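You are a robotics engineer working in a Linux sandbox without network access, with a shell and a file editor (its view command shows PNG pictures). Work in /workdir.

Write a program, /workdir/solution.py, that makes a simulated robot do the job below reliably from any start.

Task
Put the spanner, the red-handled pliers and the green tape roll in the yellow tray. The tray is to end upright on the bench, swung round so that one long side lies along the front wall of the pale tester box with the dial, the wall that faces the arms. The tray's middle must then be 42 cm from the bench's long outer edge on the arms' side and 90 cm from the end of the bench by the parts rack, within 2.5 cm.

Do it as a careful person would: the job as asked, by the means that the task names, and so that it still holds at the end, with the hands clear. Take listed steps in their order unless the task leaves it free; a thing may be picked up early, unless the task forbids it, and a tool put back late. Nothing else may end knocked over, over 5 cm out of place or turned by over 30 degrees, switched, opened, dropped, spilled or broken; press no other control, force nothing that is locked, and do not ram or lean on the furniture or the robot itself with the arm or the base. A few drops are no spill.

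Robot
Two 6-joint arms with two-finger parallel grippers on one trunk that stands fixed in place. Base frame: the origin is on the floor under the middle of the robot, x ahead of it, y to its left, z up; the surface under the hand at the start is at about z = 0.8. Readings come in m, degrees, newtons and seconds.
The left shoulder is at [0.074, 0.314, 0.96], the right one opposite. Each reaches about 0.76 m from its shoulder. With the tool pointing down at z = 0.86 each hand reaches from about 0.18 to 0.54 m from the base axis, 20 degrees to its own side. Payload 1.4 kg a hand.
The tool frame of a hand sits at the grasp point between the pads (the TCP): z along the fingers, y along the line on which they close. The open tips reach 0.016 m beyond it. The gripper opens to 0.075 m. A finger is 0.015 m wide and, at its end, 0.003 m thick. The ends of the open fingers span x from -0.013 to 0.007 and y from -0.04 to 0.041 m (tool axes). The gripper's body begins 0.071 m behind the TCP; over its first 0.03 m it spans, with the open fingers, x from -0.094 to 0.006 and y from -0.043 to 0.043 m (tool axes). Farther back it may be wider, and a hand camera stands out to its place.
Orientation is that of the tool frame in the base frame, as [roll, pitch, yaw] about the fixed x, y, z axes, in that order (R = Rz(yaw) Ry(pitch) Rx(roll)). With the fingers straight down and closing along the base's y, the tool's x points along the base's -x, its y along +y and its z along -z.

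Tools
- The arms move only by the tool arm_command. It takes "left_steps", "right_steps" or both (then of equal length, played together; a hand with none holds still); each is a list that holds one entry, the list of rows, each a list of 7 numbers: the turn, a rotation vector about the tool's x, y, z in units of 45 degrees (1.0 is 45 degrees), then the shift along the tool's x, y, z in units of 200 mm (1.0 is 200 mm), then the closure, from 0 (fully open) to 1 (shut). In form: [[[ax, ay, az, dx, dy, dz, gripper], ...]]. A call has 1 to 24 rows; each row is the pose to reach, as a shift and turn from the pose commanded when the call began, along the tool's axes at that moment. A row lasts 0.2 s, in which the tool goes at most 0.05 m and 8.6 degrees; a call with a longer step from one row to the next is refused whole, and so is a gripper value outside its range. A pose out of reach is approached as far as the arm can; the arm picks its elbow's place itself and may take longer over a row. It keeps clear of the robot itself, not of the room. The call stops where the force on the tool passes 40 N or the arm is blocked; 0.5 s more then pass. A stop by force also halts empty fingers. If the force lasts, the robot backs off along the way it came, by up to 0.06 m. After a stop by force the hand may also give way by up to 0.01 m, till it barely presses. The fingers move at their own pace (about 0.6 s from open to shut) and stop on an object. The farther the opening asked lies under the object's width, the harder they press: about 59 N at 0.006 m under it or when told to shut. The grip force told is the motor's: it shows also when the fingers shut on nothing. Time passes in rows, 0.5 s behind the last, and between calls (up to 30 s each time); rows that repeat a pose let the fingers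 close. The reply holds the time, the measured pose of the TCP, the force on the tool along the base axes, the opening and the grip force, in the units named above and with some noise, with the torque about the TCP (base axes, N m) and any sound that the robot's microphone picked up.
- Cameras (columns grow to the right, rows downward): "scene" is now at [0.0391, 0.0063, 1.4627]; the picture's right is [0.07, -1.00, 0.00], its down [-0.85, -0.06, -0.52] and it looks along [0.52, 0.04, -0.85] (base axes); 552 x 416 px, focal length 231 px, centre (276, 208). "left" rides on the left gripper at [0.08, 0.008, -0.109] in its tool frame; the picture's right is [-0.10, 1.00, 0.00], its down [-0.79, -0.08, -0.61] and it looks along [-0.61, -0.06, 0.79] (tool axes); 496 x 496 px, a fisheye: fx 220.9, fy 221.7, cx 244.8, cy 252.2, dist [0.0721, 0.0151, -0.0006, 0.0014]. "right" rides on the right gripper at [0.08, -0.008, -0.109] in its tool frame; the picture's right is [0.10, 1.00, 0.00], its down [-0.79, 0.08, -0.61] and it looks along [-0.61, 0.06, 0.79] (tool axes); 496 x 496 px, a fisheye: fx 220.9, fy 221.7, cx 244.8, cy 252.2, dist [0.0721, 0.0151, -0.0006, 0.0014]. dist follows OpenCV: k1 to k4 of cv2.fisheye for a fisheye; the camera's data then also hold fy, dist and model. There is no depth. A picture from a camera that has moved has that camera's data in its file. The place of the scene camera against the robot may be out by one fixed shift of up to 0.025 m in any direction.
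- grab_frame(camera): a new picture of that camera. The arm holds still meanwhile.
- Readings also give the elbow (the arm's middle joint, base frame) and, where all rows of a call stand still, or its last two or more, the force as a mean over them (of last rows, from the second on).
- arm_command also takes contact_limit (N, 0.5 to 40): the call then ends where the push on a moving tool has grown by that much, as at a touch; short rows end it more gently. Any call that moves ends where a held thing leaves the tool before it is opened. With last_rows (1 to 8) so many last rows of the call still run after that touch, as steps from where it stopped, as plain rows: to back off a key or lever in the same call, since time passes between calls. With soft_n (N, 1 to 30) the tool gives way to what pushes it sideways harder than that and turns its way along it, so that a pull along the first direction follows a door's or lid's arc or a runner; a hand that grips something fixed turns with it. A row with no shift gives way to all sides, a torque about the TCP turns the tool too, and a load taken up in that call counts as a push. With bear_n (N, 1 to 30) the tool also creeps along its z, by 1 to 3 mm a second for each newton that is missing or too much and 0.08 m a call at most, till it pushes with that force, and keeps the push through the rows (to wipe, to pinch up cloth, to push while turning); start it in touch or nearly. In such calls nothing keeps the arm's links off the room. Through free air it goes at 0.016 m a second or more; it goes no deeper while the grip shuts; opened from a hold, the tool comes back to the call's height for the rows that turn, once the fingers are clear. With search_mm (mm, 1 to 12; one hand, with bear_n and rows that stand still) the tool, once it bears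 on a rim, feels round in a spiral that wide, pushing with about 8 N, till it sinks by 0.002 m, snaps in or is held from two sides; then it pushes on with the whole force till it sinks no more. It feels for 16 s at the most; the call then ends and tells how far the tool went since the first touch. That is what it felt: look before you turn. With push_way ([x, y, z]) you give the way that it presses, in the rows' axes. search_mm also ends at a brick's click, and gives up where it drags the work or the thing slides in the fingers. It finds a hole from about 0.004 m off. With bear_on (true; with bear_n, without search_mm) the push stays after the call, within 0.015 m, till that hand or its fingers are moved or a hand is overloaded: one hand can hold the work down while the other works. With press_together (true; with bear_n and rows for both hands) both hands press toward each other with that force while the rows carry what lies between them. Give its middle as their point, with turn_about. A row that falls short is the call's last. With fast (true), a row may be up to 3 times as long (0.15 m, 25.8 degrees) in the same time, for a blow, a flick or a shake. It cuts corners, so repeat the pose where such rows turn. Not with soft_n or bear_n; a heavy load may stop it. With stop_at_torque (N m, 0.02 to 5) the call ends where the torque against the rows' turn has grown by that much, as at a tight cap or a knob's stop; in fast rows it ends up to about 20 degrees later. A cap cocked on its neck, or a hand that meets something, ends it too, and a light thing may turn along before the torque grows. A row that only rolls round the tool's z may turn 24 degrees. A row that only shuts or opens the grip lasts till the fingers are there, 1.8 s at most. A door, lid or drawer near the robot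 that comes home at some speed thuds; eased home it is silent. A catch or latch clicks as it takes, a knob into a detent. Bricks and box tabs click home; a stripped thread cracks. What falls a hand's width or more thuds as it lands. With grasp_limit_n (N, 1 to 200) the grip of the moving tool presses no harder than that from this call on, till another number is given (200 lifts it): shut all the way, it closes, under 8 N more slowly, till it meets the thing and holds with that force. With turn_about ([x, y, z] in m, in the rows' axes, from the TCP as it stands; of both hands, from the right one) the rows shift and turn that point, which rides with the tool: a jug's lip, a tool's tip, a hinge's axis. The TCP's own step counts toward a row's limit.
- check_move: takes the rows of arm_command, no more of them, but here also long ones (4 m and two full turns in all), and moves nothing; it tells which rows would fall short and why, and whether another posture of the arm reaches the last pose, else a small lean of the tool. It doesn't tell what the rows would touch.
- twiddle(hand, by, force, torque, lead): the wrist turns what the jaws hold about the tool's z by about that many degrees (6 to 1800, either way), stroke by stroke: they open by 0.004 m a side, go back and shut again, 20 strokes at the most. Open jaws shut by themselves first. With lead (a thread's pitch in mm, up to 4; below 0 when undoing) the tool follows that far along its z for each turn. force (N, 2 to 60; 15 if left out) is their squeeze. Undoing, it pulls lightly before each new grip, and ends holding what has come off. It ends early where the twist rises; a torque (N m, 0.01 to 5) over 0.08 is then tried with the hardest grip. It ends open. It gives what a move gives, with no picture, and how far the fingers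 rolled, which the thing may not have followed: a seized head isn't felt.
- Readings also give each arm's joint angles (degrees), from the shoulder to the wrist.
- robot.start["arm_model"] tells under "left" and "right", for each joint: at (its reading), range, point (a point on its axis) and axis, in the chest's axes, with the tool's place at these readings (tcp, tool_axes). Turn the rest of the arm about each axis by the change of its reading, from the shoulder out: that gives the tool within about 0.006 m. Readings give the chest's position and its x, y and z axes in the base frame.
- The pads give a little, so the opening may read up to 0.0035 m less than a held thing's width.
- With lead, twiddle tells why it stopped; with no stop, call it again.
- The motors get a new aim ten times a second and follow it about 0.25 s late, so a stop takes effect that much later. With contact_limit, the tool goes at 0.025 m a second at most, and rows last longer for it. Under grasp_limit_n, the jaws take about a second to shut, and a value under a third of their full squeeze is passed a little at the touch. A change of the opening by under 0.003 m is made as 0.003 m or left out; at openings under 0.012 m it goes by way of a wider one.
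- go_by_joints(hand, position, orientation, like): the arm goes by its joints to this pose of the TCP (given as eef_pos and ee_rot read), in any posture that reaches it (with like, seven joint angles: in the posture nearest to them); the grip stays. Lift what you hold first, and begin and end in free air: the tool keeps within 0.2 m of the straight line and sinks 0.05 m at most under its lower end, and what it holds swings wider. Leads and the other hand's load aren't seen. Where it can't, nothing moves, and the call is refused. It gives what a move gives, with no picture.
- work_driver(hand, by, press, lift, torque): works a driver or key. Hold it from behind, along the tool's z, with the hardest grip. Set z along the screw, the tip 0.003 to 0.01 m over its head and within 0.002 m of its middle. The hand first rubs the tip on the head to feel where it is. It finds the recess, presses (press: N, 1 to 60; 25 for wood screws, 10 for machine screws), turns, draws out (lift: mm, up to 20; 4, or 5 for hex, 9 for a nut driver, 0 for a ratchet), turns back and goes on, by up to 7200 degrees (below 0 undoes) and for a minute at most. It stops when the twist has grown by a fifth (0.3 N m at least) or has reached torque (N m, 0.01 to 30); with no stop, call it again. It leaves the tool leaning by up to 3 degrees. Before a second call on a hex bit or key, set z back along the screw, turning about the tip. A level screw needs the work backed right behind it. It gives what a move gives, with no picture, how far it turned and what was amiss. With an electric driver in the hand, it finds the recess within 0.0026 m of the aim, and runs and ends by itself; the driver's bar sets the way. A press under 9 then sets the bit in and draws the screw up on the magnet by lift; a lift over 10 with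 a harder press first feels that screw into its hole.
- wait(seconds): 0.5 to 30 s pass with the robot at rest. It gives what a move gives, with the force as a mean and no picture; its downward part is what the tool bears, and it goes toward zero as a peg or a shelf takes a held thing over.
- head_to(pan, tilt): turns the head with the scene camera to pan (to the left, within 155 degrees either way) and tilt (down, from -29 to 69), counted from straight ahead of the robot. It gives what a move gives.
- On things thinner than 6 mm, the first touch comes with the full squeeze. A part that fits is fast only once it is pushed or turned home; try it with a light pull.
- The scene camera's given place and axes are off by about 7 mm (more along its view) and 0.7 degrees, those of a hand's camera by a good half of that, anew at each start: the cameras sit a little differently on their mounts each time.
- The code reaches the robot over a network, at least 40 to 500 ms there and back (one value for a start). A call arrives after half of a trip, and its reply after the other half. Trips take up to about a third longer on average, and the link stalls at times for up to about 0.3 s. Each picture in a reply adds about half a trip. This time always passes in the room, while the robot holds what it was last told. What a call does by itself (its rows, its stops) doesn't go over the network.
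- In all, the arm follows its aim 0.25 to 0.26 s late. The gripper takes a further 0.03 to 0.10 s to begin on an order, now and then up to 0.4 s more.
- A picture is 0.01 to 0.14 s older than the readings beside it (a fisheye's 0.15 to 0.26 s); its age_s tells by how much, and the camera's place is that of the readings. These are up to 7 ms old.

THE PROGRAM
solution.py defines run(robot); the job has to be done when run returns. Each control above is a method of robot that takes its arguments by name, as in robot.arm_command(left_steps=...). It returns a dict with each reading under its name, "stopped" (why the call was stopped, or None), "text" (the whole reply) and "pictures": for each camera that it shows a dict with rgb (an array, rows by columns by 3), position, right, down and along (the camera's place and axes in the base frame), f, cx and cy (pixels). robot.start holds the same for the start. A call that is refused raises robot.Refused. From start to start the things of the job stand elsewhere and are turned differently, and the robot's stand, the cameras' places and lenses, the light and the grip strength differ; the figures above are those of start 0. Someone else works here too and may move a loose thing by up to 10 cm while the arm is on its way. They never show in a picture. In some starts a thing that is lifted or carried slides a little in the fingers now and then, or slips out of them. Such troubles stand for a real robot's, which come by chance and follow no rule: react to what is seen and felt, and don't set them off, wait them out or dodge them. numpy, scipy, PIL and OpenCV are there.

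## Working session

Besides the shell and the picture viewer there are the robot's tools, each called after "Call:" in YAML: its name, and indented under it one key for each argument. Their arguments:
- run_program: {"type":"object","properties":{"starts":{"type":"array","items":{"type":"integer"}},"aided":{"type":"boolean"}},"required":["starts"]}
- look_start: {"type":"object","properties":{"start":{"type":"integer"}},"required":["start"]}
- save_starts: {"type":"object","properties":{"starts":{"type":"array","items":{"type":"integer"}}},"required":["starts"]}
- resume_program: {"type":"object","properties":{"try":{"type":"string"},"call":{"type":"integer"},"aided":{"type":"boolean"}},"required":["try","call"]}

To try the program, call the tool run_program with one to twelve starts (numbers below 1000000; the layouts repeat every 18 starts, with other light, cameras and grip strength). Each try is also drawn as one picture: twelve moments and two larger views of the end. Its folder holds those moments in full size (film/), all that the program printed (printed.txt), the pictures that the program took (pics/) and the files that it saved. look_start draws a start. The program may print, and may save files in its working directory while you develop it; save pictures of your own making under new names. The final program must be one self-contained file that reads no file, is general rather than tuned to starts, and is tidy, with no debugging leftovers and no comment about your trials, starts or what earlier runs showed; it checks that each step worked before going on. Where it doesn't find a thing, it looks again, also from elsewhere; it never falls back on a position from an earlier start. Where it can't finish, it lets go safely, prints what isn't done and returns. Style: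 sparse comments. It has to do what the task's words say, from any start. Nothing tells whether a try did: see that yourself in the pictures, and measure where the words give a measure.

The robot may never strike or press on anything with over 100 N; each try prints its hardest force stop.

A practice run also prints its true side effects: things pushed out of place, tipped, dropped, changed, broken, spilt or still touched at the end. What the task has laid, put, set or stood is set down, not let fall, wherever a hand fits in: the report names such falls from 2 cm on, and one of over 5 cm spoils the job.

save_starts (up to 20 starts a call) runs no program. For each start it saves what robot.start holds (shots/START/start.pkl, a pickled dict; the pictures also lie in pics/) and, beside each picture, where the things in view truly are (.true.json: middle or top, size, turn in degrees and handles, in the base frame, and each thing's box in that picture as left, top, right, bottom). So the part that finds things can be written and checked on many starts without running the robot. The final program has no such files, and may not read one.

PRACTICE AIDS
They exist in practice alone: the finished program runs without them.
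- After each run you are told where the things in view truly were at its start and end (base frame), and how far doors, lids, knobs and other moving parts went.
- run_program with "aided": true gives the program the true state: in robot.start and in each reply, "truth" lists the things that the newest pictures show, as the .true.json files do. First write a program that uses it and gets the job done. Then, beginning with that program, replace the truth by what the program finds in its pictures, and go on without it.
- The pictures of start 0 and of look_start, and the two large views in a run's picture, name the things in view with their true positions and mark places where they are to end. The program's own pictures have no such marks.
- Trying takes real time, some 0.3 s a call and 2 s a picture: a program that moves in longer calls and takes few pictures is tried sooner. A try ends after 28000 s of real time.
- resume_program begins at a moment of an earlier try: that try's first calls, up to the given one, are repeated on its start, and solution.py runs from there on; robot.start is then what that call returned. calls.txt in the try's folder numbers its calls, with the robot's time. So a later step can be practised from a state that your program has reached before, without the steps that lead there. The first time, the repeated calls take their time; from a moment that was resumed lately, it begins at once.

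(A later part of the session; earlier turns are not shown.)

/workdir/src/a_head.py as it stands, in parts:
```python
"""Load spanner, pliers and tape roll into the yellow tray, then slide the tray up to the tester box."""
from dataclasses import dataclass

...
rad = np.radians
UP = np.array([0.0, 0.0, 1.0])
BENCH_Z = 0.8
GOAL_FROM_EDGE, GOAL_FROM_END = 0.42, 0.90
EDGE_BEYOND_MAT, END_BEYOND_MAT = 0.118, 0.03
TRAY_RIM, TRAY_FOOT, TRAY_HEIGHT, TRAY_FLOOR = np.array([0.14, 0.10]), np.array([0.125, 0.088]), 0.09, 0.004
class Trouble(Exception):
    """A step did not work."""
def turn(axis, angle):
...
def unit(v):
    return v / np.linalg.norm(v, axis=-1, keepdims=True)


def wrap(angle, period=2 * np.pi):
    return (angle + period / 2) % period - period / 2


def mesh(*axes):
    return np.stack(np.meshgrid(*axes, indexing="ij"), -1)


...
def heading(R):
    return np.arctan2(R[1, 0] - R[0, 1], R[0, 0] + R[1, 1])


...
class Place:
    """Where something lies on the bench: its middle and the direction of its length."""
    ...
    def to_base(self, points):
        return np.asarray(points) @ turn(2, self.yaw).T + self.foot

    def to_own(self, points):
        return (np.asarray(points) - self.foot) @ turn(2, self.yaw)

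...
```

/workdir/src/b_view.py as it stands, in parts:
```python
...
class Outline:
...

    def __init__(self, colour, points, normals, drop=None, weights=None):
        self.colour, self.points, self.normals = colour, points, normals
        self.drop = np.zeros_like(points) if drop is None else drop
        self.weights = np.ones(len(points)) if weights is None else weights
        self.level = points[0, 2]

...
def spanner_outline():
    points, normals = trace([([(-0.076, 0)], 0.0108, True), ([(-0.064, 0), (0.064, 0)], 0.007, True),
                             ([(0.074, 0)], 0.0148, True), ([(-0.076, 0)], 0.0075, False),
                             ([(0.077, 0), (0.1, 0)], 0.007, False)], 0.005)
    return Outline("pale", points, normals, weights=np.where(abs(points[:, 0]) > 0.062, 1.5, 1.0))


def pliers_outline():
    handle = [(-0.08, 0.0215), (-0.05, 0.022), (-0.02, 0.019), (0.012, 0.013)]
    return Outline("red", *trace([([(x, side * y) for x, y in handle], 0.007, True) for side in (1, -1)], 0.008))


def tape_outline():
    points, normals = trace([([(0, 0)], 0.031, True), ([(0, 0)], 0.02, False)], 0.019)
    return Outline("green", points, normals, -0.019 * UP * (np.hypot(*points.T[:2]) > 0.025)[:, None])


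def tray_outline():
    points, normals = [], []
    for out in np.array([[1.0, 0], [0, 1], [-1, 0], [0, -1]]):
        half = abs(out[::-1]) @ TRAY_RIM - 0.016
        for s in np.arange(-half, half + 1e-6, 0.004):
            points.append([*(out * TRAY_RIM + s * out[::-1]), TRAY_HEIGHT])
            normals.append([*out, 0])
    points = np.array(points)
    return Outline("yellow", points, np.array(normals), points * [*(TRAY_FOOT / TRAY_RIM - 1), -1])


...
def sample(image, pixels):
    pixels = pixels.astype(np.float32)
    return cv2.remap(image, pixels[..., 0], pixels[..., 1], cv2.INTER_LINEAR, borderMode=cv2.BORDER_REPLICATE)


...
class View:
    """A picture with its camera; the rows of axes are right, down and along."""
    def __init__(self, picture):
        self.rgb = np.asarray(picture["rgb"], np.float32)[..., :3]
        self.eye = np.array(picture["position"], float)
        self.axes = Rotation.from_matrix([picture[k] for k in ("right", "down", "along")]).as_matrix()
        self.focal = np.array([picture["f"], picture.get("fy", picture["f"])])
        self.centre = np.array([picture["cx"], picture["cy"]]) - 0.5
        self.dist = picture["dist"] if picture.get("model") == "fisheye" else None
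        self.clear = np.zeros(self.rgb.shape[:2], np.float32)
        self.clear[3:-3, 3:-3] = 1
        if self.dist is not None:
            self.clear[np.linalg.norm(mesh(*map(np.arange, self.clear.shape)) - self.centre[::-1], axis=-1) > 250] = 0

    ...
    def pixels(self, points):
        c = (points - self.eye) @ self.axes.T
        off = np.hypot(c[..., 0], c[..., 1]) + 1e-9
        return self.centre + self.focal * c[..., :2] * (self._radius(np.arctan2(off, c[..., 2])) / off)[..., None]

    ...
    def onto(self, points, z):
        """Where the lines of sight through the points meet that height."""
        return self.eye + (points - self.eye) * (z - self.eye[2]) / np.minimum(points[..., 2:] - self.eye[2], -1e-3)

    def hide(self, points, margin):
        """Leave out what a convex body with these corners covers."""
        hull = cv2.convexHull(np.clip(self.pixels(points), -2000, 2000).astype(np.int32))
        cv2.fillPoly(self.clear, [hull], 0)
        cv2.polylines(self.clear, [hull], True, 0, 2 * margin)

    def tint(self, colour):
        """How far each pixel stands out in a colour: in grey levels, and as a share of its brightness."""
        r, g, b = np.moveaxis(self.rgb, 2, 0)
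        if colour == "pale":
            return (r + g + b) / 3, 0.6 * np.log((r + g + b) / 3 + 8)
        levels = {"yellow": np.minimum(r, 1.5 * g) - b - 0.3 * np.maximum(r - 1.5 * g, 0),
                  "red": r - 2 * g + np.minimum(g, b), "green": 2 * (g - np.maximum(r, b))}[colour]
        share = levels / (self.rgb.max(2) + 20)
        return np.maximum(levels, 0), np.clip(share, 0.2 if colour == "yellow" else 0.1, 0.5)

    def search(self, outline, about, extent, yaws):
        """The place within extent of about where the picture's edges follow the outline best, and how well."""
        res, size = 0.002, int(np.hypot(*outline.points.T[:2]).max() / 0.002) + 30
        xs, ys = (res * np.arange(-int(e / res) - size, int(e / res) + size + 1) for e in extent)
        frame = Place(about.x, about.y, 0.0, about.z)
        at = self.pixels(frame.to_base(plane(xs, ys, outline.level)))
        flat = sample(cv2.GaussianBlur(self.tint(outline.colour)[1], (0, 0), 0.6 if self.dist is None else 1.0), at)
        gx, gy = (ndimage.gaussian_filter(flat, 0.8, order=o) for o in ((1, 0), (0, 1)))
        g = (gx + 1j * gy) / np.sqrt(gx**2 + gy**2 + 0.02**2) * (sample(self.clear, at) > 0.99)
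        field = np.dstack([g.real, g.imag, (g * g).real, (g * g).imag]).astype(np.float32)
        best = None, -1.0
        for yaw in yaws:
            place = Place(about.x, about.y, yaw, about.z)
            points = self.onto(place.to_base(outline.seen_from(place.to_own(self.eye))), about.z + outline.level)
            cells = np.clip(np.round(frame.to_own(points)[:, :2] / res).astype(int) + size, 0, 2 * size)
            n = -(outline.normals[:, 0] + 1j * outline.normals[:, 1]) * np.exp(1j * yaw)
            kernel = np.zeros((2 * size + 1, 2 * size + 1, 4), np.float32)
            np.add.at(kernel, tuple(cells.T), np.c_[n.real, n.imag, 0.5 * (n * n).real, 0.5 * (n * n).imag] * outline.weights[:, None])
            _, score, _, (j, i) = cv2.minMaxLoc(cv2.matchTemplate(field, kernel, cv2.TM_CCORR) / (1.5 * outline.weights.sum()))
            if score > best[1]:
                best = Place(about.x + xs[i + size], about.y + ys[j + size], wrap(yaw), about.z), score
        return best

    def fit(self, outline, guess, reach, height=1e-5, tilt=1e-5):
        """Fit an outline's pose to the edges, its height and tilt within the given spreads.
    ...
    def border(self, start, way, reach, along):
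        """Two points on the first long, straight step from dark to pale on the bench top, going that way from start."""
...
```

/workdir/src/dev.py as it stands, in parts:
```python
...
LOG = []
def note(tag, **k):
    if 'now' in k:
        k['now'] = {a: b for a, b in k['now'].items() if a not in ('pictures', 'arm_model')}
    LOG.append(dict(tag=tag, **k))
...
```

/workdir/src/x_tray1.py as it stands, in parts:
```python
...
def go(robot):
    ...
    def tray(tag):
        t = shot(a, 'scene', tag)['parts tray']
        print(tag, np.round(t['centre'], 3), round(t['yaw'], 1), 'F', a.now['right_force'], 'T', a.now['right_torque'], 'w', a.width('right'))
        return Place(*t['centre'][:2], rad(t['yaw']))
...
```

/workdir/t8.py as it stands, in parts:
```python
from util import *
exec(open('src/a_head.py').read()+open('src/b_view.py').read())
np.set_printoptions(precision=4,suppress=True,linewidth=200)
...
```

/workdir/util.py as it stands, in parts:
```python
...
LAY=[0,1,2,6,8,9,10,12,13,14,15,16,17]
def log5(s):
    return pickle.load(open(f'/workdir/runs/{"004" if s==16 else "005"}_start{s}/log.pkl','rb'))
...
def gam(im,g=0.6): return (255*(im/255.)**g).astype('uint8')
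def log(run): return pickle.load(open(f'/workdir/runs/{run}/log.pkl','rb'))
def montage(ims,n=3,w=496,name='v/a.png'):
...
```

View /workdir/v/a.png

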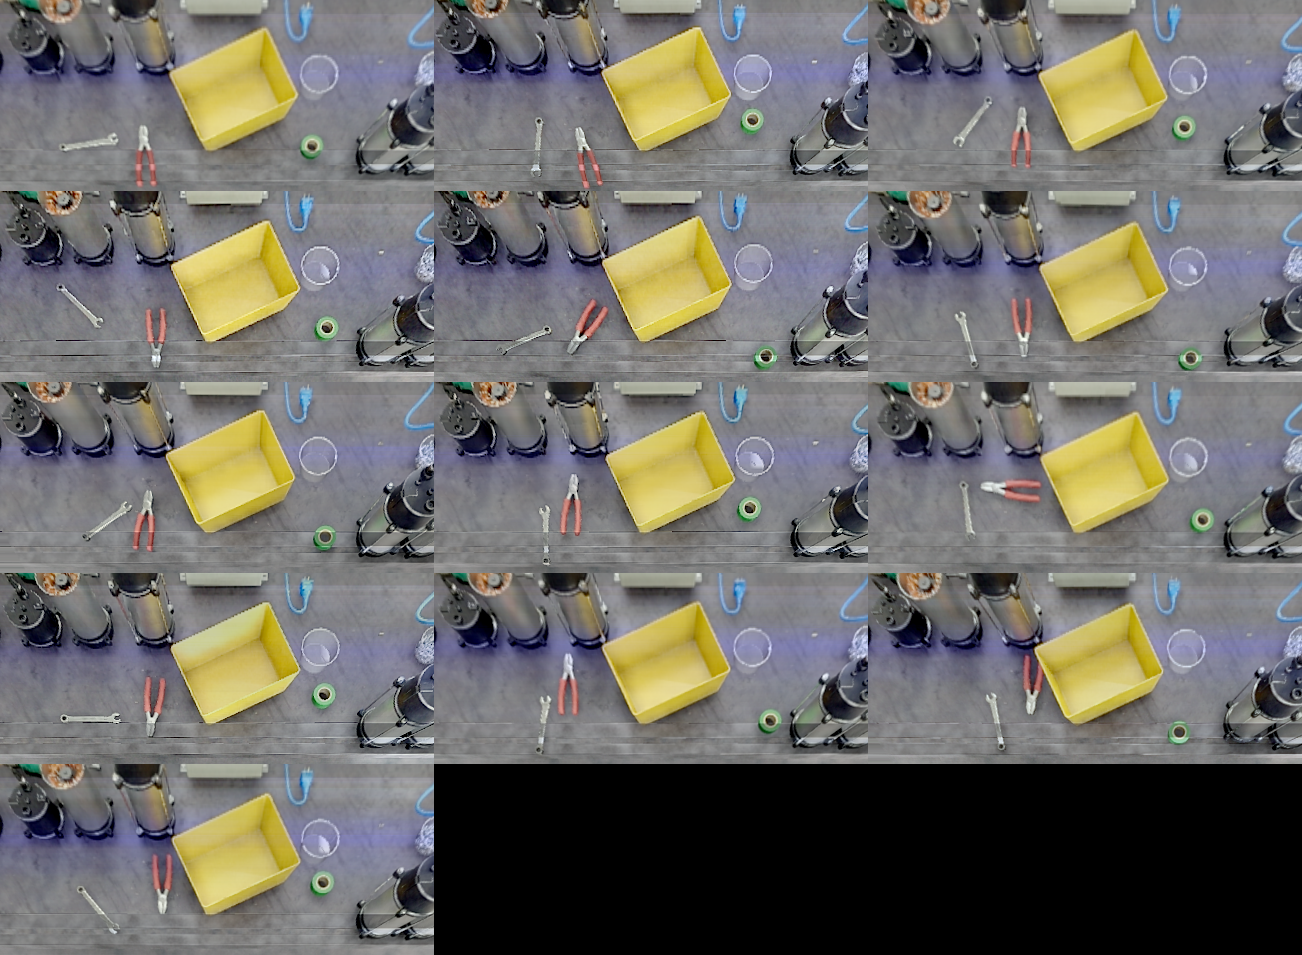

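```bash
cd /workdir; python3 - <<'E'
s=open('src/b_view.py').read()
s=s.replace('''    def __init__(self, colour, points, normals, drop=None, weights=None):
        self.colour, self.points, self.normals = colour, points, normals
''','''    def __init__(self, colour, points, normals, drop=None, weights=None, grain=0.002):
        self.colour, self.points, self.normals, self.grain = colour, points, normals, grain
''')
s=s.replace('''points * [*(TRAY_FOOT / TRAY_RIM - 1), -1])
''','''points * [*(TRAY_FOOT / TRAY_RIM - 1), -1], grain=0.006)


@dataclass(eq=False)
class Thing:
    name: str
    outline: Outline
    yaws: np.ndarray
    discs: np.ndarray  # rows of (x, radius) that cover it
    height: float
    spots: tuple = ()  # where along x to take it, best first
    width: float = 0.0
    opening: float = 0.0

    def centres(self):
        return np.outer(self.discs[:, 0], [1, 0, 0]) + self.height / 2 * UP

    def hull(self):
        ring = turn(2, rad(np.arange(0, 360, 30)))[:, :, 0]
        rim = (self.centres()[:, None] + self.discs[:, 1:, None] * ring).reshape(-1, 3)
        return np.vstack([rim + side * self.height / 2 * UP for side in (1, -1)])


ALL_ROUND = rad(np.arange(0, 360, 4))
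SPANNER = Thing("spanner", spanner_outline(), ALL_ROUND, np.c_[np.linspace(-0.074, 0.074, 7), np.full(7, 0.013)],
                0.008, (0.002, -0.015, 0.018, -0.03, 0.033), 0.014, 0.045)
PLIERS = Thing("pliers", pliers_outline(), ALL_ROUND,
               np.array([(-0.06, 0.03), (-0.03, 0.028), (0, 0.023), (0.03, 0.015), (0.055, 0.013), (0.076, 0.01)]),
               0.016, (0.0, -0.012), 0.044, 0.075)
TAPE = Thing("tape roll", tape_outline(), np.zeros(1), np.array([(0, 0.031)]), 0.019, (0.0,), 0.062, 0.075)
THINGS = SPANNER, PLIERS, TAPE
TRAY = tray_outline()
TRAY_HULL = np.array([[*(half * corner), z] for half, z in ((TRAY_RIM, TRAY_HEIGHT), (TRAY_FOOT, 0))
                      for corner in mesh(np.linspace(-1, 1, 5), np.linspace(-1, 1, 5)).reshape(-1, 2)])
''')
s=s.replace('''        self.clear = np.zeros(self.rgb.shape[:2], np.float32)
''','''        self.stripes = 0.0
        self.clear = np.zeros(self.rgb.shape[:2], np.float32)
''')
s=s.replace('''    def hide(self, points, margin):
        """Leave out what a convex body with these corners covers."""
        hull = cv2.convexHull(np.clip(self.pixels(points), -2000, 2000).astype(np.int32))
        cv2.fillPoly(self.clear, [hull], 0)
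        cv2.polylines(self.clear, [hull], True, 0, 2 * margin)
''','''    def covered(self, points, margin=0):
        """The pixels that a convex body with these corners covers."""
        hull = cv2.convexHull(np.clip(self.pixels(points).round(), -2000, 2000).astype(np.int32))
        mask = cv2.fillPoly(np.zeros(self.clear.shape, np.uint8), [hull], 1)
        return cv2.polylines(mask, [hull], True, 1, 2 * margin + 1) > 0

    def without(self, mask):
        other = copy.copy(self)
        other.clear = self.clear * ~mask
        return other
''')
s=s.replace('''            return (r + g + b) / 3, 0.6 * np.log((r + g + b) / 3 + 8)
''','''            return (r + g + b) / 3, 0.6 * np.log((r + g + b) / 3 + 8) - self.stripes
''')
s=s.replace('''        res, size = 0.002, int(np.hypot(*outline.points.T[:2]).max() / 0.002) + 30
''','''        res = outline.grain
        size = int((np.hypot(*outline.points.T[:2]).max() + 2 * abs(outline.drop).max() + 0.005) / res)
''')
open('src/b_view.py','w').write(s)
h=open('src/a_head.py').read()
h=h.replace("from dataclasses import","import copy\nfrom dataclasses import")
open('src/a_head.py','w').write(h)
E
cat > src/d_room.py <<'E'
# ---------------------------------------------------------------- the bench and what stands on it

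def disc(radius):
    return cv2.getStructuringElement(cv2.MORPH_ELLIPSE, (2 * radius + 1, 2 * radius + 1))


def find_tray(view, about, extent, yaws, height=1e-5, tilt=1e-5):
    guess, score = view.search(TRAY, about, extent, yaws)
    foot, R, support = view.fit(TRAY, guess, 0.02, height, tilt)
    note("tray", guess=guess, score=score, foot=foot, R=R, support=support)  #D
    if support < 0.3:
        raise Trouble("the tray is not in sight")
    return foot, R


class Bench:
    """Sets the scene camera right by the mat's borders and the tray's size, and measures where the tray is to go."""

    def __init__(self, picture):
        self.twist, self.shift = np.eye(3), np.zeros(3)
        view = View(picture)
        foot, R = find_tray(view, Place(0.55, 0.0), (0.25, 0.35), ALL_ROUND[:45], 0.05, 0.03)
        near, far, end = (unit(np.cross(*(line - view.eye))) for line in self.borders(view, foot))
        length = np.cross(near, far)
        up = unit(np.cross(length, np.cross(end, length)))
        self.twist = Rotation.from_rotvec(np.cross(up * np.sign(up[2]), UP)).as_matrix()
        foot, R = find_tray(self.corrected(picture), Place(*foot[:2]), (0.06, 0.06), [heading(R)], 0.05)
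        self.shift[2] = BENCH_Z - foot[2]
        view = self.corrected(picture)
        near, _, end = self.borders(view, foot)
        edge = Place(*near[0, :2], np.arctan2(*(near[0] - near[1])[1::-1]) - np.pi / 2)
        self.corner = Place(*edge.to_base([0, edge.to_own(end)[:, 1].mean(), 0])[:2], edge.yaw)
        self.spot = np.array([GOAL_FROM_EDGE - EDGE_BEYOND_MAT, END_BEYOND_MAT - GOAL_FROM_END, 0])
        wall = view.border(self.corner.to_base(self.spot)[:2], edge.yaw, (0.07, 0.15), np.arange(-0.04, 0.12, 0.002))
        self.wall = wall

    @staticmethod
    def borders(view, tray):
        along = np.arange(-0.55, 0.55, 0.004)
        near = view.border((tray[0], tray[1] + 0.2), np.pi, (-0.1, 0.35), along)
        far = view.border((near[:, 0].mean(), tray[1] + 0.2), 0, (0.55, 1.0), along)
        depth = (far - near)[:, 0].mean()
        end = view.border((near[:, 0].mean(), tray[1]), np.pi / 2, (0.55, 1.2), np.arange(0.03 - depth, -0.03, 0.003))
        return near, far, end

    def corrected(self, picture):
        view = View(picture)
        view.axes, view.eye = view.axes @ self.twist.T, view.eye + self.shift
        return view

    def view(self, picture):
        """A corrected view of the bench top alone, with the stripes of its rail evened out."""
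        view = self.corrected(picture)
        rays = view.rays(mesh(*map(np.arange, view.clear.shape))[..., ::-1])
        x, y, _ = np.moveaxis(self.corner.to_own(view.onto(view.eye + rays, BENCH_Z)), -1, 0)
        view.clear *= (x > -EDGE_BEYOND_MAT - 0.03) & (x < 0.75) & (y < 0)
        row = np.clip((x + 0.2) / 0.001, 0, 215).astype(int)
        seen = (view.clear > 0) & (y < -0.15) & (y > -1.15)
        profile = ndimage.median(view.tint("pale")[1], np.where(seen, row, -1), np.arange(216))
        view.stripes = np.nan_to_num(np.float32(profile))[row]
        return view


def clutter(view):
    """The pixels that show something other than bare bench."""
    flat = view.tint("pale")[1] * view.clear
    colour = np.log(view.rgb + 20)
    colour -= colour.mean(2, keepdims=True)
    colour = np.linalg.norm(cv2.GaussianBlur(colour - np.median(colour[view.clear > 0], 0), (0, 0), 1), axis=2)
    smooth = cv2.GaussianBlur(flat, (0, 0), 0.8)
    busy = (abs(smooth - cv2.medianBlur(smooth, 5)) > 0.05) | (abs(smooth) > 0.25) | (colour > 0.2)
    return busy & (view.clear > 0)


E
cat > lib.py <<'E'
from util import *
import time
for f in ('a_head','dev','b_view','c_arm','d_room'): exec(open(f'/workdir/src/{f}.py').read())
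np.set_printoptions(precision=4,suppress=True,linewidth=200)
NAME={'spanner':'spanner','pliers':'pliers','tape roll':'insulating tape'}
def tp(truth,n):
    t=[x for x in truth or [] if x['name']==NAME.get(n,n)]
    if not t: return None
    t=t[0]; g=Place(*t['centre'][:2],rad(t['yaw']))
    if n=='pliers': g=Place(*g.to_base([0,0.008,0])[:2],g.yaw)
    return g
E
cat > t9.py <<'E'
from lib import *
ims=[]
for s in LAY:
    e=log5(s)[0]; t0=time.time()
    try: b=Bench(e['pic'])
    except Trouble as x: print(s,x); continue
    v=b.view(e['pic']); f,R=find_tray(v,Place(0.55,0.0),(0.25,0.35),ALL_ROUND[:45])
    w=b.corner.to_own(b.wall); tr=b.corner.to_own(f)
    print(s,'goal',b.spot[:2]-tr[:2]+[.52,.02],'wall x %.4f yaw %.1f'%(w[:,0].mean()+.395,np.degrees(np.arctan2(*(w[1]-w[0])[1::-1]))-90),'%.1fs'%(time.time()-t0))
    c=clutter(v); im=gam(v.rgb); im[c]=im[c]*0.4+[150,0,0]; im[v.clear==0]//=3; ims.append(im[60:320])
montage(ims[:12],3,480)
E
python3 t9.py
```

```text
0 goal [0.6974 0.0047] wall x 0.8045 yaw -0.1 2.4s
1 goal [0.6967 0.0187] wall x 0.8085 yaw 0.2 2.1s
2 goal [0.6984 0.0085] wall x 0.8051 yaw -0.3 1.7s
6 goal [0.6967 0.0124] wall x 0.8092 yaw -0.1 1.8s
8 goal [0.6957 0.0107] wall x 0.8110 yaw 0.5 1.9s
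9 goal [0.6984 0.0044] wall x 0.8056 yaw -0.5 1.9s
10 goal [0.6966 0.0126] wall x 0.8087 yaw -0.4 1.7s
12 goal [0.6966 0.0161] wall x 0.8099 yaw 0.1 1.6s
13 goal [0.6988 0.0044] wall x 0.8045 yaw 0.1 1.6s
14 goal [0.6965 0.0186] wall x 0.8092 yaw -0.1 1.7s
15 goal [0.698  0.0073] wall x 0.8052 yaw -0.3 1.7s
16 goal [0.6984 0.0046] wall x 0.8058 yaw 0.0 2.7s
17 goal [0.6976 0.0066] wall x 0.8057 yaw -0.1 1.9s
```

View /workdir/v/a.png

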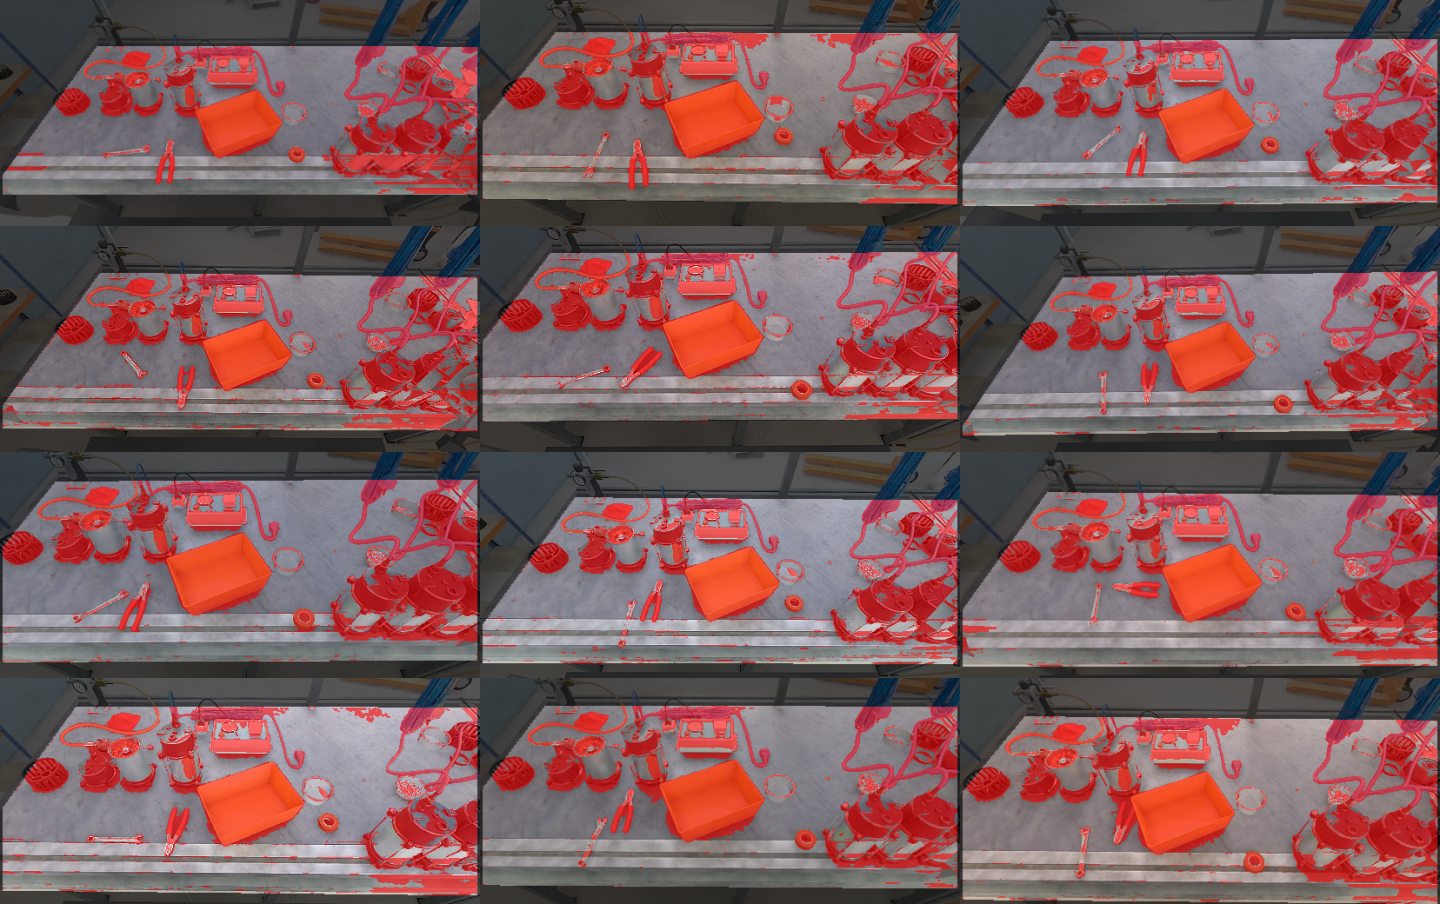

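```bash
cd /workdir; python3 - <<'E'
s=open('src/d_room.py').read()
s=s[:s.index('def clutter(view)')]
s=s.replace('''        wall = view.border(self.corner.to_base(self.spot)[:2], edge.yaw, (0.07, 0.15), np.arange(-0.04, 0.12, 0.002))
        self.wall = wall
''','''        self.wall = 0.0
        with suppress(Trouble):
            wall = self.corner.to_own(view.border(self.goal.foot[:2], edge.yaw, (0.07, 0.15), np.arange(-0.04, 0.12, 0.002)))
            gap = wall[:, 0].mean() - self.spot[0] - TRAY_RIM[1]
            if abs(gap) < 0.025:
                self.wall = np.arctan2(*(wall[1] - wall[0])[1::-1]) - np.pi / 2
                self.spot[0] += np.clip(gap - 0.008, -0.012, 0)

    @property
    def goal(self):
        return Place(*self.corner.to_base(self.spot)[:2], self.corner.yaw + self.wall - np.pi / 2)

    def move(self, shift):
        self.shift[:2] += shift
        self.corner = Place(*(self.corner.foot[:2] + shift), self.corner.yaw)
''')
s+='''def clutter(view, known):
    """The pixels that show bulky things other than the known ones."""
    seen = (view.clear > 0) & ~known
    grey = cv2.GaussianBlur(view.tint("pale")[1], (0, 0), 0.8)
    colour = np.log(view.rgb + 20)
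    colour -= colour.mean(2, keepdims=True)
    colour = np.linalg.norm(cv2.GaussianBlur(colour - np.median(colour[seen], 0), (0, 0), 1), axis=2)
    busy = (abs(grey - cv2.medianBlur(grey, 5)) > 0.05) | (colour > 0.2)
    bare = np.float32(seen & ~busy & (abs(grey) < 0.25))
    grey -= cv2.GaussianBlur(grey * bare, (0, 0), 20) / (cv2.GaussianBlur(bare, (0, 0), 20) + 1e-3)
    busy = np.uint8((busy | (grey > 0.13) | (grey < -0.25)) & seen)
    busy = cv2.morphologyEx(busy, cv2.MORPH_OPEN, np.ones((3, 1), np.uint8))
    busy = cv2.morphologyEx(busy, cv2.MORPH_CLOSE, disc(6))
    return cv2.morphologyEx(busy, cv2.MORPH_OPEN, disc(5)) > 0


class Room:
    """What one scene picture tells: where the tray and the loose things are, and what has to be kept clear of."""
    LOW, CELL, SHAPE = np.array([0.1, -0.85, BENCH_Z]), 0.01, (90, 170, 40)

    def __init__(self, view):
        foot, R = find_tray(view, Place(0.55, 0.0), (0.25, 0.35), ALL_ROUND[:45])
        self.tray = Place(*foot[:2], heading(R))
        self.view, self.places = view, {}
        behind_tray = known = view.covered(self.tray.to_base(TRAY_HULL), 1)
        for thing in (TAPE, PLIERS, SPANNER):
            hidden = known | clutter(view, known) if thing is SPANNER else known
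            place, score = view.without(hidden).search(thing.outline, Place(0.48, 0.0), (0.28, 0.7), thing.yaws)
            note("scene", name=thing.name, place=place, score=score)  #D
            if score > 0.33:
                self.places[thing] = place
                known = known | view.covered(place.to_base(thing.hull()), 2)

        # Anything may stand in a column as far up as the picture shows no bare bench behind it.
        cells = self.LOW + self.CELL * mesh(*map(np.arange, self.SHAPE))
        at = view.pixels(cells).reshape(self.SHAPE[0], -1, 2)
        busy, unseen = (sample(np.float32(mask), at).reshape(self.SHAPE) > 0.5
                        for mask in (clutter(view, known), ndimage.binary_dilation(behind_tray)))
        busy &= np.minimum.accumulate(busy | unseen, 2)
        solid = np.maximum.accumulate(busy[..., ::-1], 2)[..., ::-1]
        solid &= np.any(abs(self.tray.to_own(cells)[..., :2]) > TRAY_RIM + 0.02, -1)
        self.distance = self.CELL * (ndimage.distance_transform_edt(~solid) - ndimage.distance_transform_edt(solid))

    def clearance(self, points, but=None):
        """How far the points are from the clutter, the tray's walls and the things on the bench."""
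        gap = ndimage.map_coordinates(self.distance, np.moveaxis(points - self.LOW, -1, 0) / self.CELL, order=1, mode="nearest")
        own = self.tray.to_own(points)
        wall = np.max(abs(own[..., :2]) - TRAY_FOOT - (TRAY_RIM - TRAY_FOOT) * np.clip(own[..., 2:] / TRAY_HEIGHT, 0, 1), -1)
        gap = np.minimum(gap, np.hypot(wall, np.maximum(own[..., 2] - TRAY_HEIGHT, 0)))
        for thing, place in self.places.items():
            if thing is not but:
                gap = np.minimum(gap, thing.distance(place.to_own(points)) + 0.015)
        return gap


'''
open('src/d_room.py','w').write(s)
h=open('src/a_head.py').read()
h=h.replace("from dataclasses import","from contextlib import suppress\nfrom dataclasses import")
open('src/a_head.py','w').write(h)
b=open('src/b_view.py').read()
b=b.replace('''    def hull(self):
''','''    def distance(self, points):
        aside = np.min([np.hypot(points[..., 0] - x, points[..., 1]) - radius for x, radius in self.discs], 0)
        return np.maximum(aside, points[..., 2] - self.height)

    def hull(self):
''')
open('src/b_view.py','w').write(b)
E
cat > t10.py <<'E'
from lib import *
import sys
ims=[]
for s in LAY:
    e=log5(s)[0]; t0=time.time(); LOG.clear()
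    b=Bench(e['pic']); v=b.view(e['pic']); r=Room(v)
    b.move(tp(e['truth'],'parts tray').foot[:2]-r.tray.foot[:2]); LOG.clear(); t0=time.time(); v=b.view(e['pic']); r=Room(v)
    out=[]
    for l in LOG:
        if l['tag']=='scene':
            g=tp(e['truth'],l['name']); p=l['place']; out.append('%s %.2f (%3.0f %3.0f %4.0f)'%(l['name'][:3],l['score'],1e3*(p.x-g.x),1e3*(p.y-g.y),np.degrees(wrap(p.yaw-g.yaw))*(l['name']!='tape roll')))
    t1=time.time()-t0
    known=v.covered(r.tray.to_base(TRAY_HULL),1)
    for t,p in r.places.items(): known|=v.covered(p.to_base(t.hull()),2)
    fs=[v.without(known|clutter(v,known) if t is SPANNER else known).search(t.outline,Place(0.48,0),(0.28,0.7),t.yaws)[1] for t in THINGS]
    print(s,' | '.join(out),'false',np.round(fs,2),'%.1fs'%t1)
    H=(r.distance<=0).sum(2)[::-1,::-1]; im=cv2.applyColorMap(np.uint8(H*6),cv2.COLORMAP_INFERNO)[...,::-1]
    im=cv2.resize(im,None,fx=3,fy=3,interpolation=cv2.INTER_NEAREST).copy(); o=off(s)
    def px(x,y): return (int((0.85-y)*300)-1,int((1.0-x)*300)-1)
    for x,y,rr in ((0.67,0.25,.057),(0.67,0.43,.057),(0.375,-0.397,.06),(0.373,-0.528,.06),(0.59,-0.22,.052)): cv2.circle(im,px(x+o[0],y+o[1]),int(rr*300),(0,255,255),1)
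    cv2.polylines(im,[np.array([px(*r.tray.to_base([a*.14,c*.1,0])[:2]) for a,c in((1,1),(1,-1),(-1,-1),(-1,1))])],True,(255,255,0))
    ims.append(im)
montage(ims[1:],3,510)
E
python3 t10.py
```

```text
0 tap 0.93 (  1  -0    0) | pli 0.91 ( -2  -1    1) | spa 0.64 (  0  -1    0) false [0.34 0.1  0.04] 8.7s
1 tap 0.93 ( -4   1    0) | pli 0.93 ( -1   2    2) | spa 0.71 (  7   5    1) false [0.35 0.1  0.  ] 8.6s
2 tap 0.92 (  3   0   -0) | pli 0.91 ( -4  -1    2) | spa 0.73 (  0  -1    1) false [0.51 0.17 0.12] 8.6s
6 tap 0.90 (  0   0   -0) | pli 0.86 (  3   2   -1) | spa 0.74 (  3   4    1) false [0.51 0.24 0.11] 7.8s
8 tap 0.90 ( -0  -1    0) | pli 0.73 (  0  -2    0) | spa 0.55 ( -3  -1   -1) false [0.37 0.22 0.02] 8.1s
9 tap 0.86 (  6  -2   -0) | pli 0.86 (  2  -2    0) | spa 0.69 ( -2  -2   -1) false [0.49 0.19 0.11] 7.6s
10 tap 0.94 ( -1  -1    0) | pli 0.89 ( -4  -1    0) | spa 0.57 ( -5  -1    4) false [0.42 0.1  0.12] 9.2s
12 tap 0.92 (  0   0   -0) | pli 0.91 ( -4   2    1) | spa 0.52 ( -1   2   -2) false [0.48 0.18 0.12] 7.8s
13 tap 0.87 (  2   1    0) | pli 0.74 ( -4  -6    2) | spa 0.76 (  2  -1    1) false [0.54 0.21 0.1 ] 9.1s
14 tap 0.92 ( -4   1    0) | pli 0.86 (  5  -1    2) | spa 0.65 (  4  10   -3) false [0.47 0.17 0.1 ] 8.9s
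15 tap 0.91 ( -2   2   -0) | pli 0.86 ( -2  -1    1) | spa 0.53 (  3   0   -1) false [0.38 0.12 0.19] 8.8s
16 tap 0.90 ( -0   1   -0) | pli 0.58 (  5  -1   -1) | spa 0.74 (  3   0    0) false [0.46 0.21 0.11] 9.5s
17 tap 0.89 (  1   2   -0) | pli 0.86 (  5  -1   -1) | spa 0.65 (  2   1   -1) false [0.45 0.2  0.11] 10.5s
```

View /workdir/v/a.png

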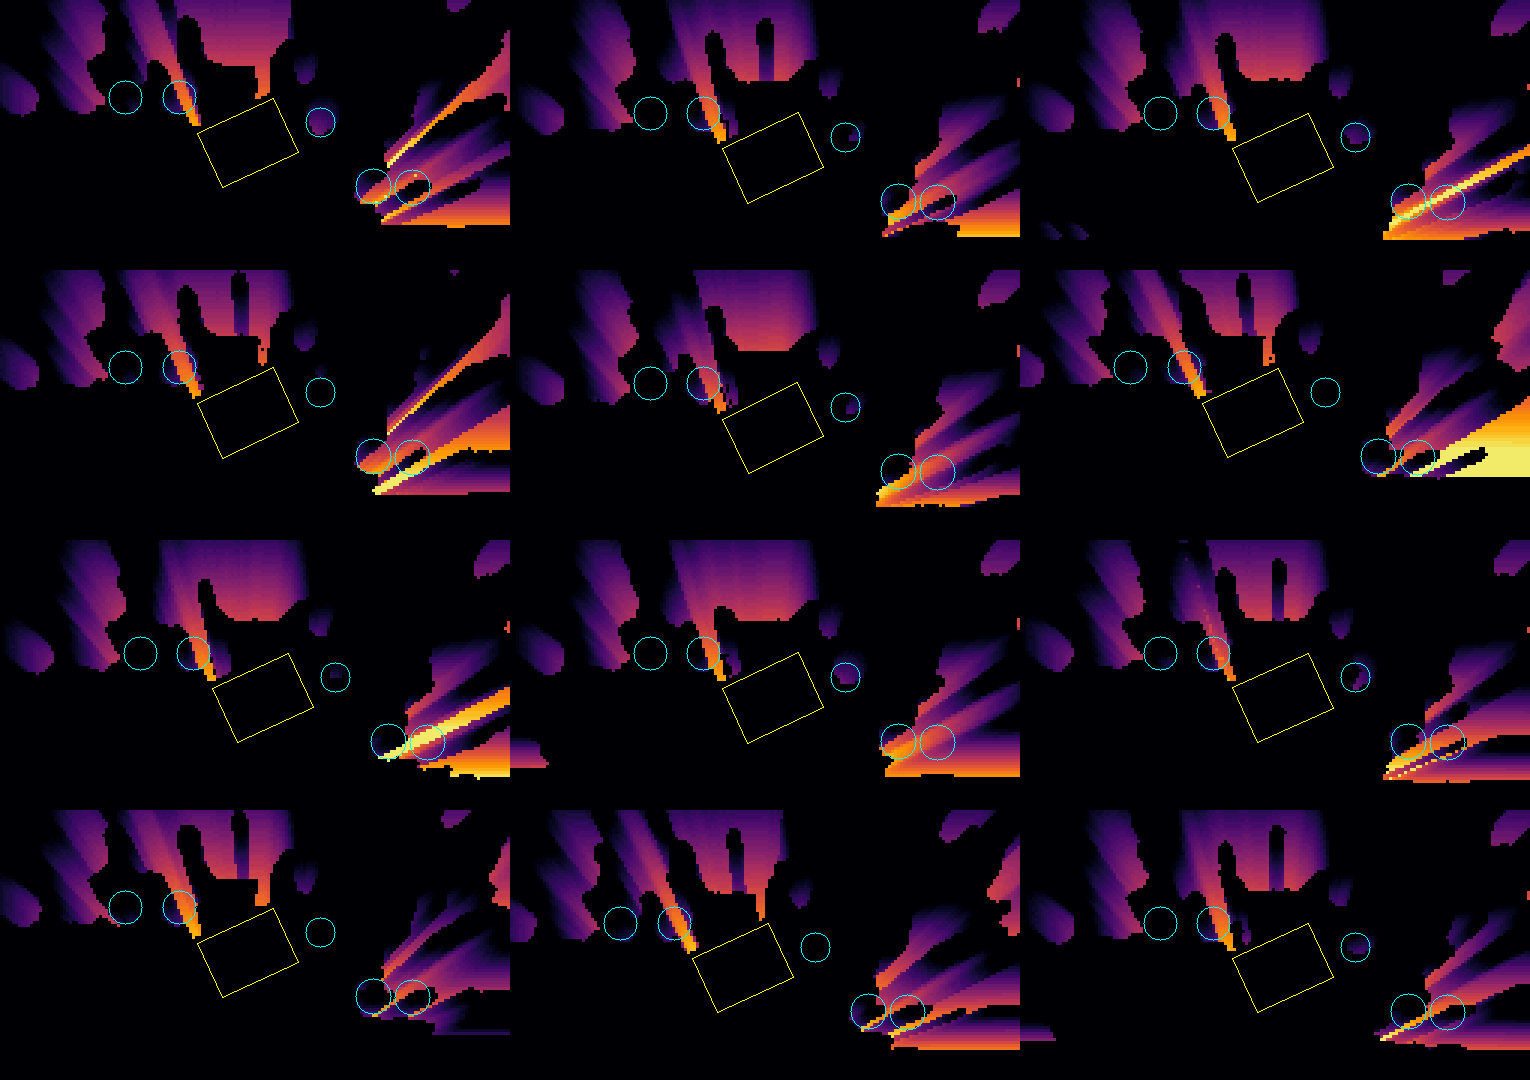

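```bash
cd /workdir; cat > t11.py <<'E'
from lib import *
ims=[]
for s in (1,9,14,16):
    e=log5(s)[0]; b=Bench(e['pic']); v=b.view(e['pic'])
    rays = v.rays(mesh(*map(np.arange, v.clear.shape))[..., ::-1])
    x, y, _ = np.moveaxis(b.corner.to_own(v.onto(v.eye + rays, BENCH_Z)), -1, 0)
    row = np.clip((x + 0.2) / 0.001, 0, 215).astype(int); seen = (v.clear > 0) & (y < -0.15) & (y > -1.15)
    lg=np.log(v.rgb+8)
    res=np.dstack([c-np.nan_to_num(np.float32(ndimage.median(c,np.where(seen,row,-1),np.arange(216))))[row] for c in np.moveaxis(lg,2,0)])
    res=cv2.GaussianBlur(res,(0,0),1.0); g=res.mean(2); ch=res-g[...,None]
    crop=lambda a: np.clip(a,0,255).astype('uint8')[80:300,60:540]
    ims+= [crop(gam(v.rgb)),crop(np.dstack([128+200*g]*3)),crop(128+1200*ch)]
montage(ims,3,520)
E
python3 t11.py
```

```text
(no output)
```

View /workdir/v/a.png

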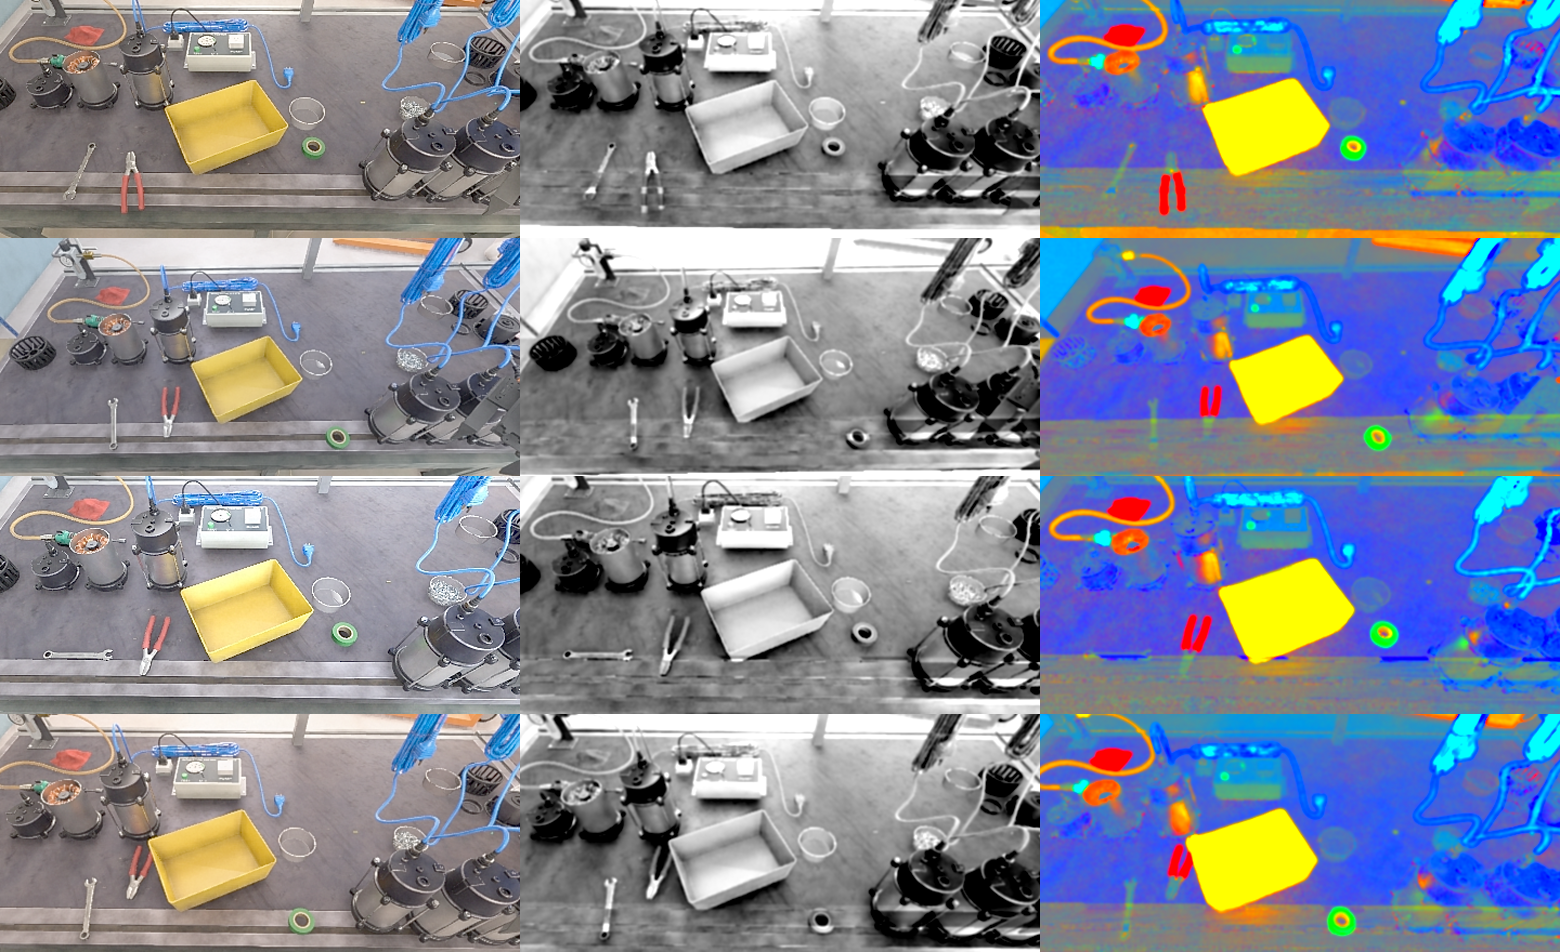

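```bash
cd /workdir; python3 - <<'E'
s=open('src/d_room.py').read()
a=s.index('def clutter(view'); b=s.index('    def clearance(')
s=s[:a]+'''def clutter(view, known, behind_tray, ground):
    """How high something unknown may stand on the ground points: up to where bare bench shows behind them."""
    seen = (view.clear > 0) & ~known
    grey = cv2.GaussianBlur(view.tint("pale")[1], (0, 0), 0.8)
    colour = np.log(view.rgb + 20)
    colour -= colour.mean(2, keepdims=True)
    colour = np.linalg.norm(cv2.GaussianBlur(colour - np.median(colour[seen], 0), (0, 0), 1), axis=2)
    busy = (abs(grey - cv2.medianBlur(grey, 5)) > 0.04) | (colour > 0.2)
    bare = np.float32(seen & ~busy & (abs(grey) < 0.25))
    grey -= cv2.GaussianBlur(grey * bare, (0, 0), 25) / (cv2.GaussianBlur(bare, (0, 0), 25) + 1e-3)
    dark = ndimage.binary_opening(seen & (grey < -0.24), disc(1))
    busy = ndimage.binary_opening(seen & (busy | (grey > 0.13) | dark), np.ones((2, 1)))
    busy = ndimage.binary_opening(ndimage.binary_closing(busy, disc(6)), disc(5))

    step, radii = 0.005, np.arange(0, 1.6, 0.005)
    fan = [*view.eye[:2], BENCH_Z] + radii[:, None, None] * turn(2, step * np.arange(-300, 301))[:, :, 0]
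    busy, dark, unseen = (sample(np.float32(mask), view.pixels(fan)) > 0.5 for mask in (busy, dark, behind_tray))
    # Shiny housings mirror the bench, so what lies between a dark foot and the next clutter counts as clutter too.
    after_dark = ndimage.maximum_filter1d(dark, 41, 0, origin=20)
    busy |= after_dark & ndimage.binary_closing(busy | dark, np.ones((41, 1)))
    busy = ndimage.binary_opening(busy, np.ones((3, 5)))
    heights, end = np.zeros(busy.shape), np.zeros(busy.shape[1])
    for k in reversed(range(len(radii))):
        end = np.maximum(end * (busy[k] | unseen[k]), radii[k] * busy[k])
        heights[k] = (view.eye[2] - BENCH_Z) * (end > 0) * (1 - radii[k] / np.maximum(end, step))
    x, y, _ = np.moveaxis(ground - view.eye, -1, 0)
    return ndimage.map_coordinates(heights, [np.hypot(x, y) / step, np.arctan2(y, x) / step + 300], order=0)


class Room:
    """What one scene picture tells: where the tray and the loose things are, and what has to be kept clear of."""
    LOW, CELL, SHAPE = np.array([0.1, -0.85, BENCH_Z]), 0.01, (90, 170, 40)

    def __init__(self, view):
        foot, R = find_tray(view, Place(0.55, 0.0), (0.25, 0.35), ALL_ROUND[:45])
        self.tray = Place(*foot[:2], heading(R))
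        self.view, self.places = view, {}
        cells = self.LOW + self.CELL * mesh(*map(np.arange, self.SHAPE))
        ground = cells[:, :, 0]
        behind_tray = known = view.covered(self.tray.to_base(TRAY_HULL), 2)
        for thing in (TAPE, PLIERS, SPANNER):
            place, score = view.without(known).search(thing.outline, Place(0.48, 0.0), (0.28, 0.7), thing.yaws)
            note("scene", name=thing.name, place=place, score=score)  #D
            if score > 0.33:
                self.places[thing] = place
                known = known | view.covered(place.to_base(thing.hull()), 2)
        heights = clutter(view, known, behind_tray, ground)
        heights *= np.any(abs(self.tray.to_own(ground)[..., :2]) > TRAY_RIM + 0.02, -1)
        solid = cells[..., 2] < BENCH_Z + np.minimum(heights, 0.3)[..., None] - 0.015
        self.distance = self.CELL * (ndimage.distance_transform_edt(~solid) - ndimage.distance_transform_edt(solid))

'''+s[b:]
open('src/d_room.py','w').write(s)
t=open('t10.py').read()
t=t.replace("known|clutter(v,known) if t is SPANNER else known","known")
open('t10.py','w').write(t)
E
python3 t10.py
```

```text
0 tap 0.93 (  1  -0    0) | pli 0.91 ( -2  -1    1) | spa 0.64 (  0  -1    0) false [0.61 0.1  0.04] 10.2s
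1 tap 0.93 ( -4   1    0) | pli 0.93 ( -1   2    2) | spa 0.71 (  7   5    1) false [0.54 0.1  0.  ] 11.4s
2 tap 0.92 (  3   0   -0) | pli 0.91 ( -4  -1    2) | spa 0.73 (  0  -1    1) false [0.51 0.17 0.12] 8.7s
6 tap 0.90 (  0   0   -0) | pli 0.86 (  3   2   -1) | spa 0.74 (  3   4    1) false [0.52 0.24 0.11] 9.1s
8 tap 0.90 ( -0  -1    0) | pli 0.73 (  0  -2    0) | spa 0.59 (-101 -1055  155) false [0.55 0.22 0.02] 8.0s
9 tap 0.86 (  6  -2   -0) | pli 0.86 (  2  -2    0) | spa 0.69 ( -2  -2   -1) false [0.55 0.19 0.11] 8.2s
10 tap 0.94 ( -1  -1    0) | pli 0.89 ( -4  -1    0) | spa 0.57 ( -5  -1    4) false [0.55 0.1  0.12] 10.6s
12 tap 0.92 (  0   0   -0) | pli 0.91 ( -4   2    1) | spa 0.52 ( -1   2   -2) false [0.52 0.18 0.12] 8.6s
13 tap 0.87 (  2   1    0) | pli 0.74 ( -4  -6    2) | spa 0.76 (  2  -1    1) false [0.61 0.21 0.1 ] 10.5s
14 tap 0.92 ( -4   1    0) | pli 0.86 (  5  -1    2) | spa 0.71 (  4  10   -3) false [0.5  0.17 0.1 ] 8.1s
15 tap 0.91 ( -2   2   -0) | pli 0.86 ( -2  -1    1) | spa 0.53 (  3   0   -1) false [0.47 0.12 0.19] 7.5s
16 tap 0.90 ( -0   1   -0) | pli 0.56 (  5  -1   -1) | spa 0.74 (  3   0    0) false [0.55 0.21 0.11] 7.9s
17 tap 0.89 (  1   2   -0) | pli 0.86 (  5  -1   -1) | spa 0.65 (  2   1   -1) false [0.57 0.2  0.11] 8.4s
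```

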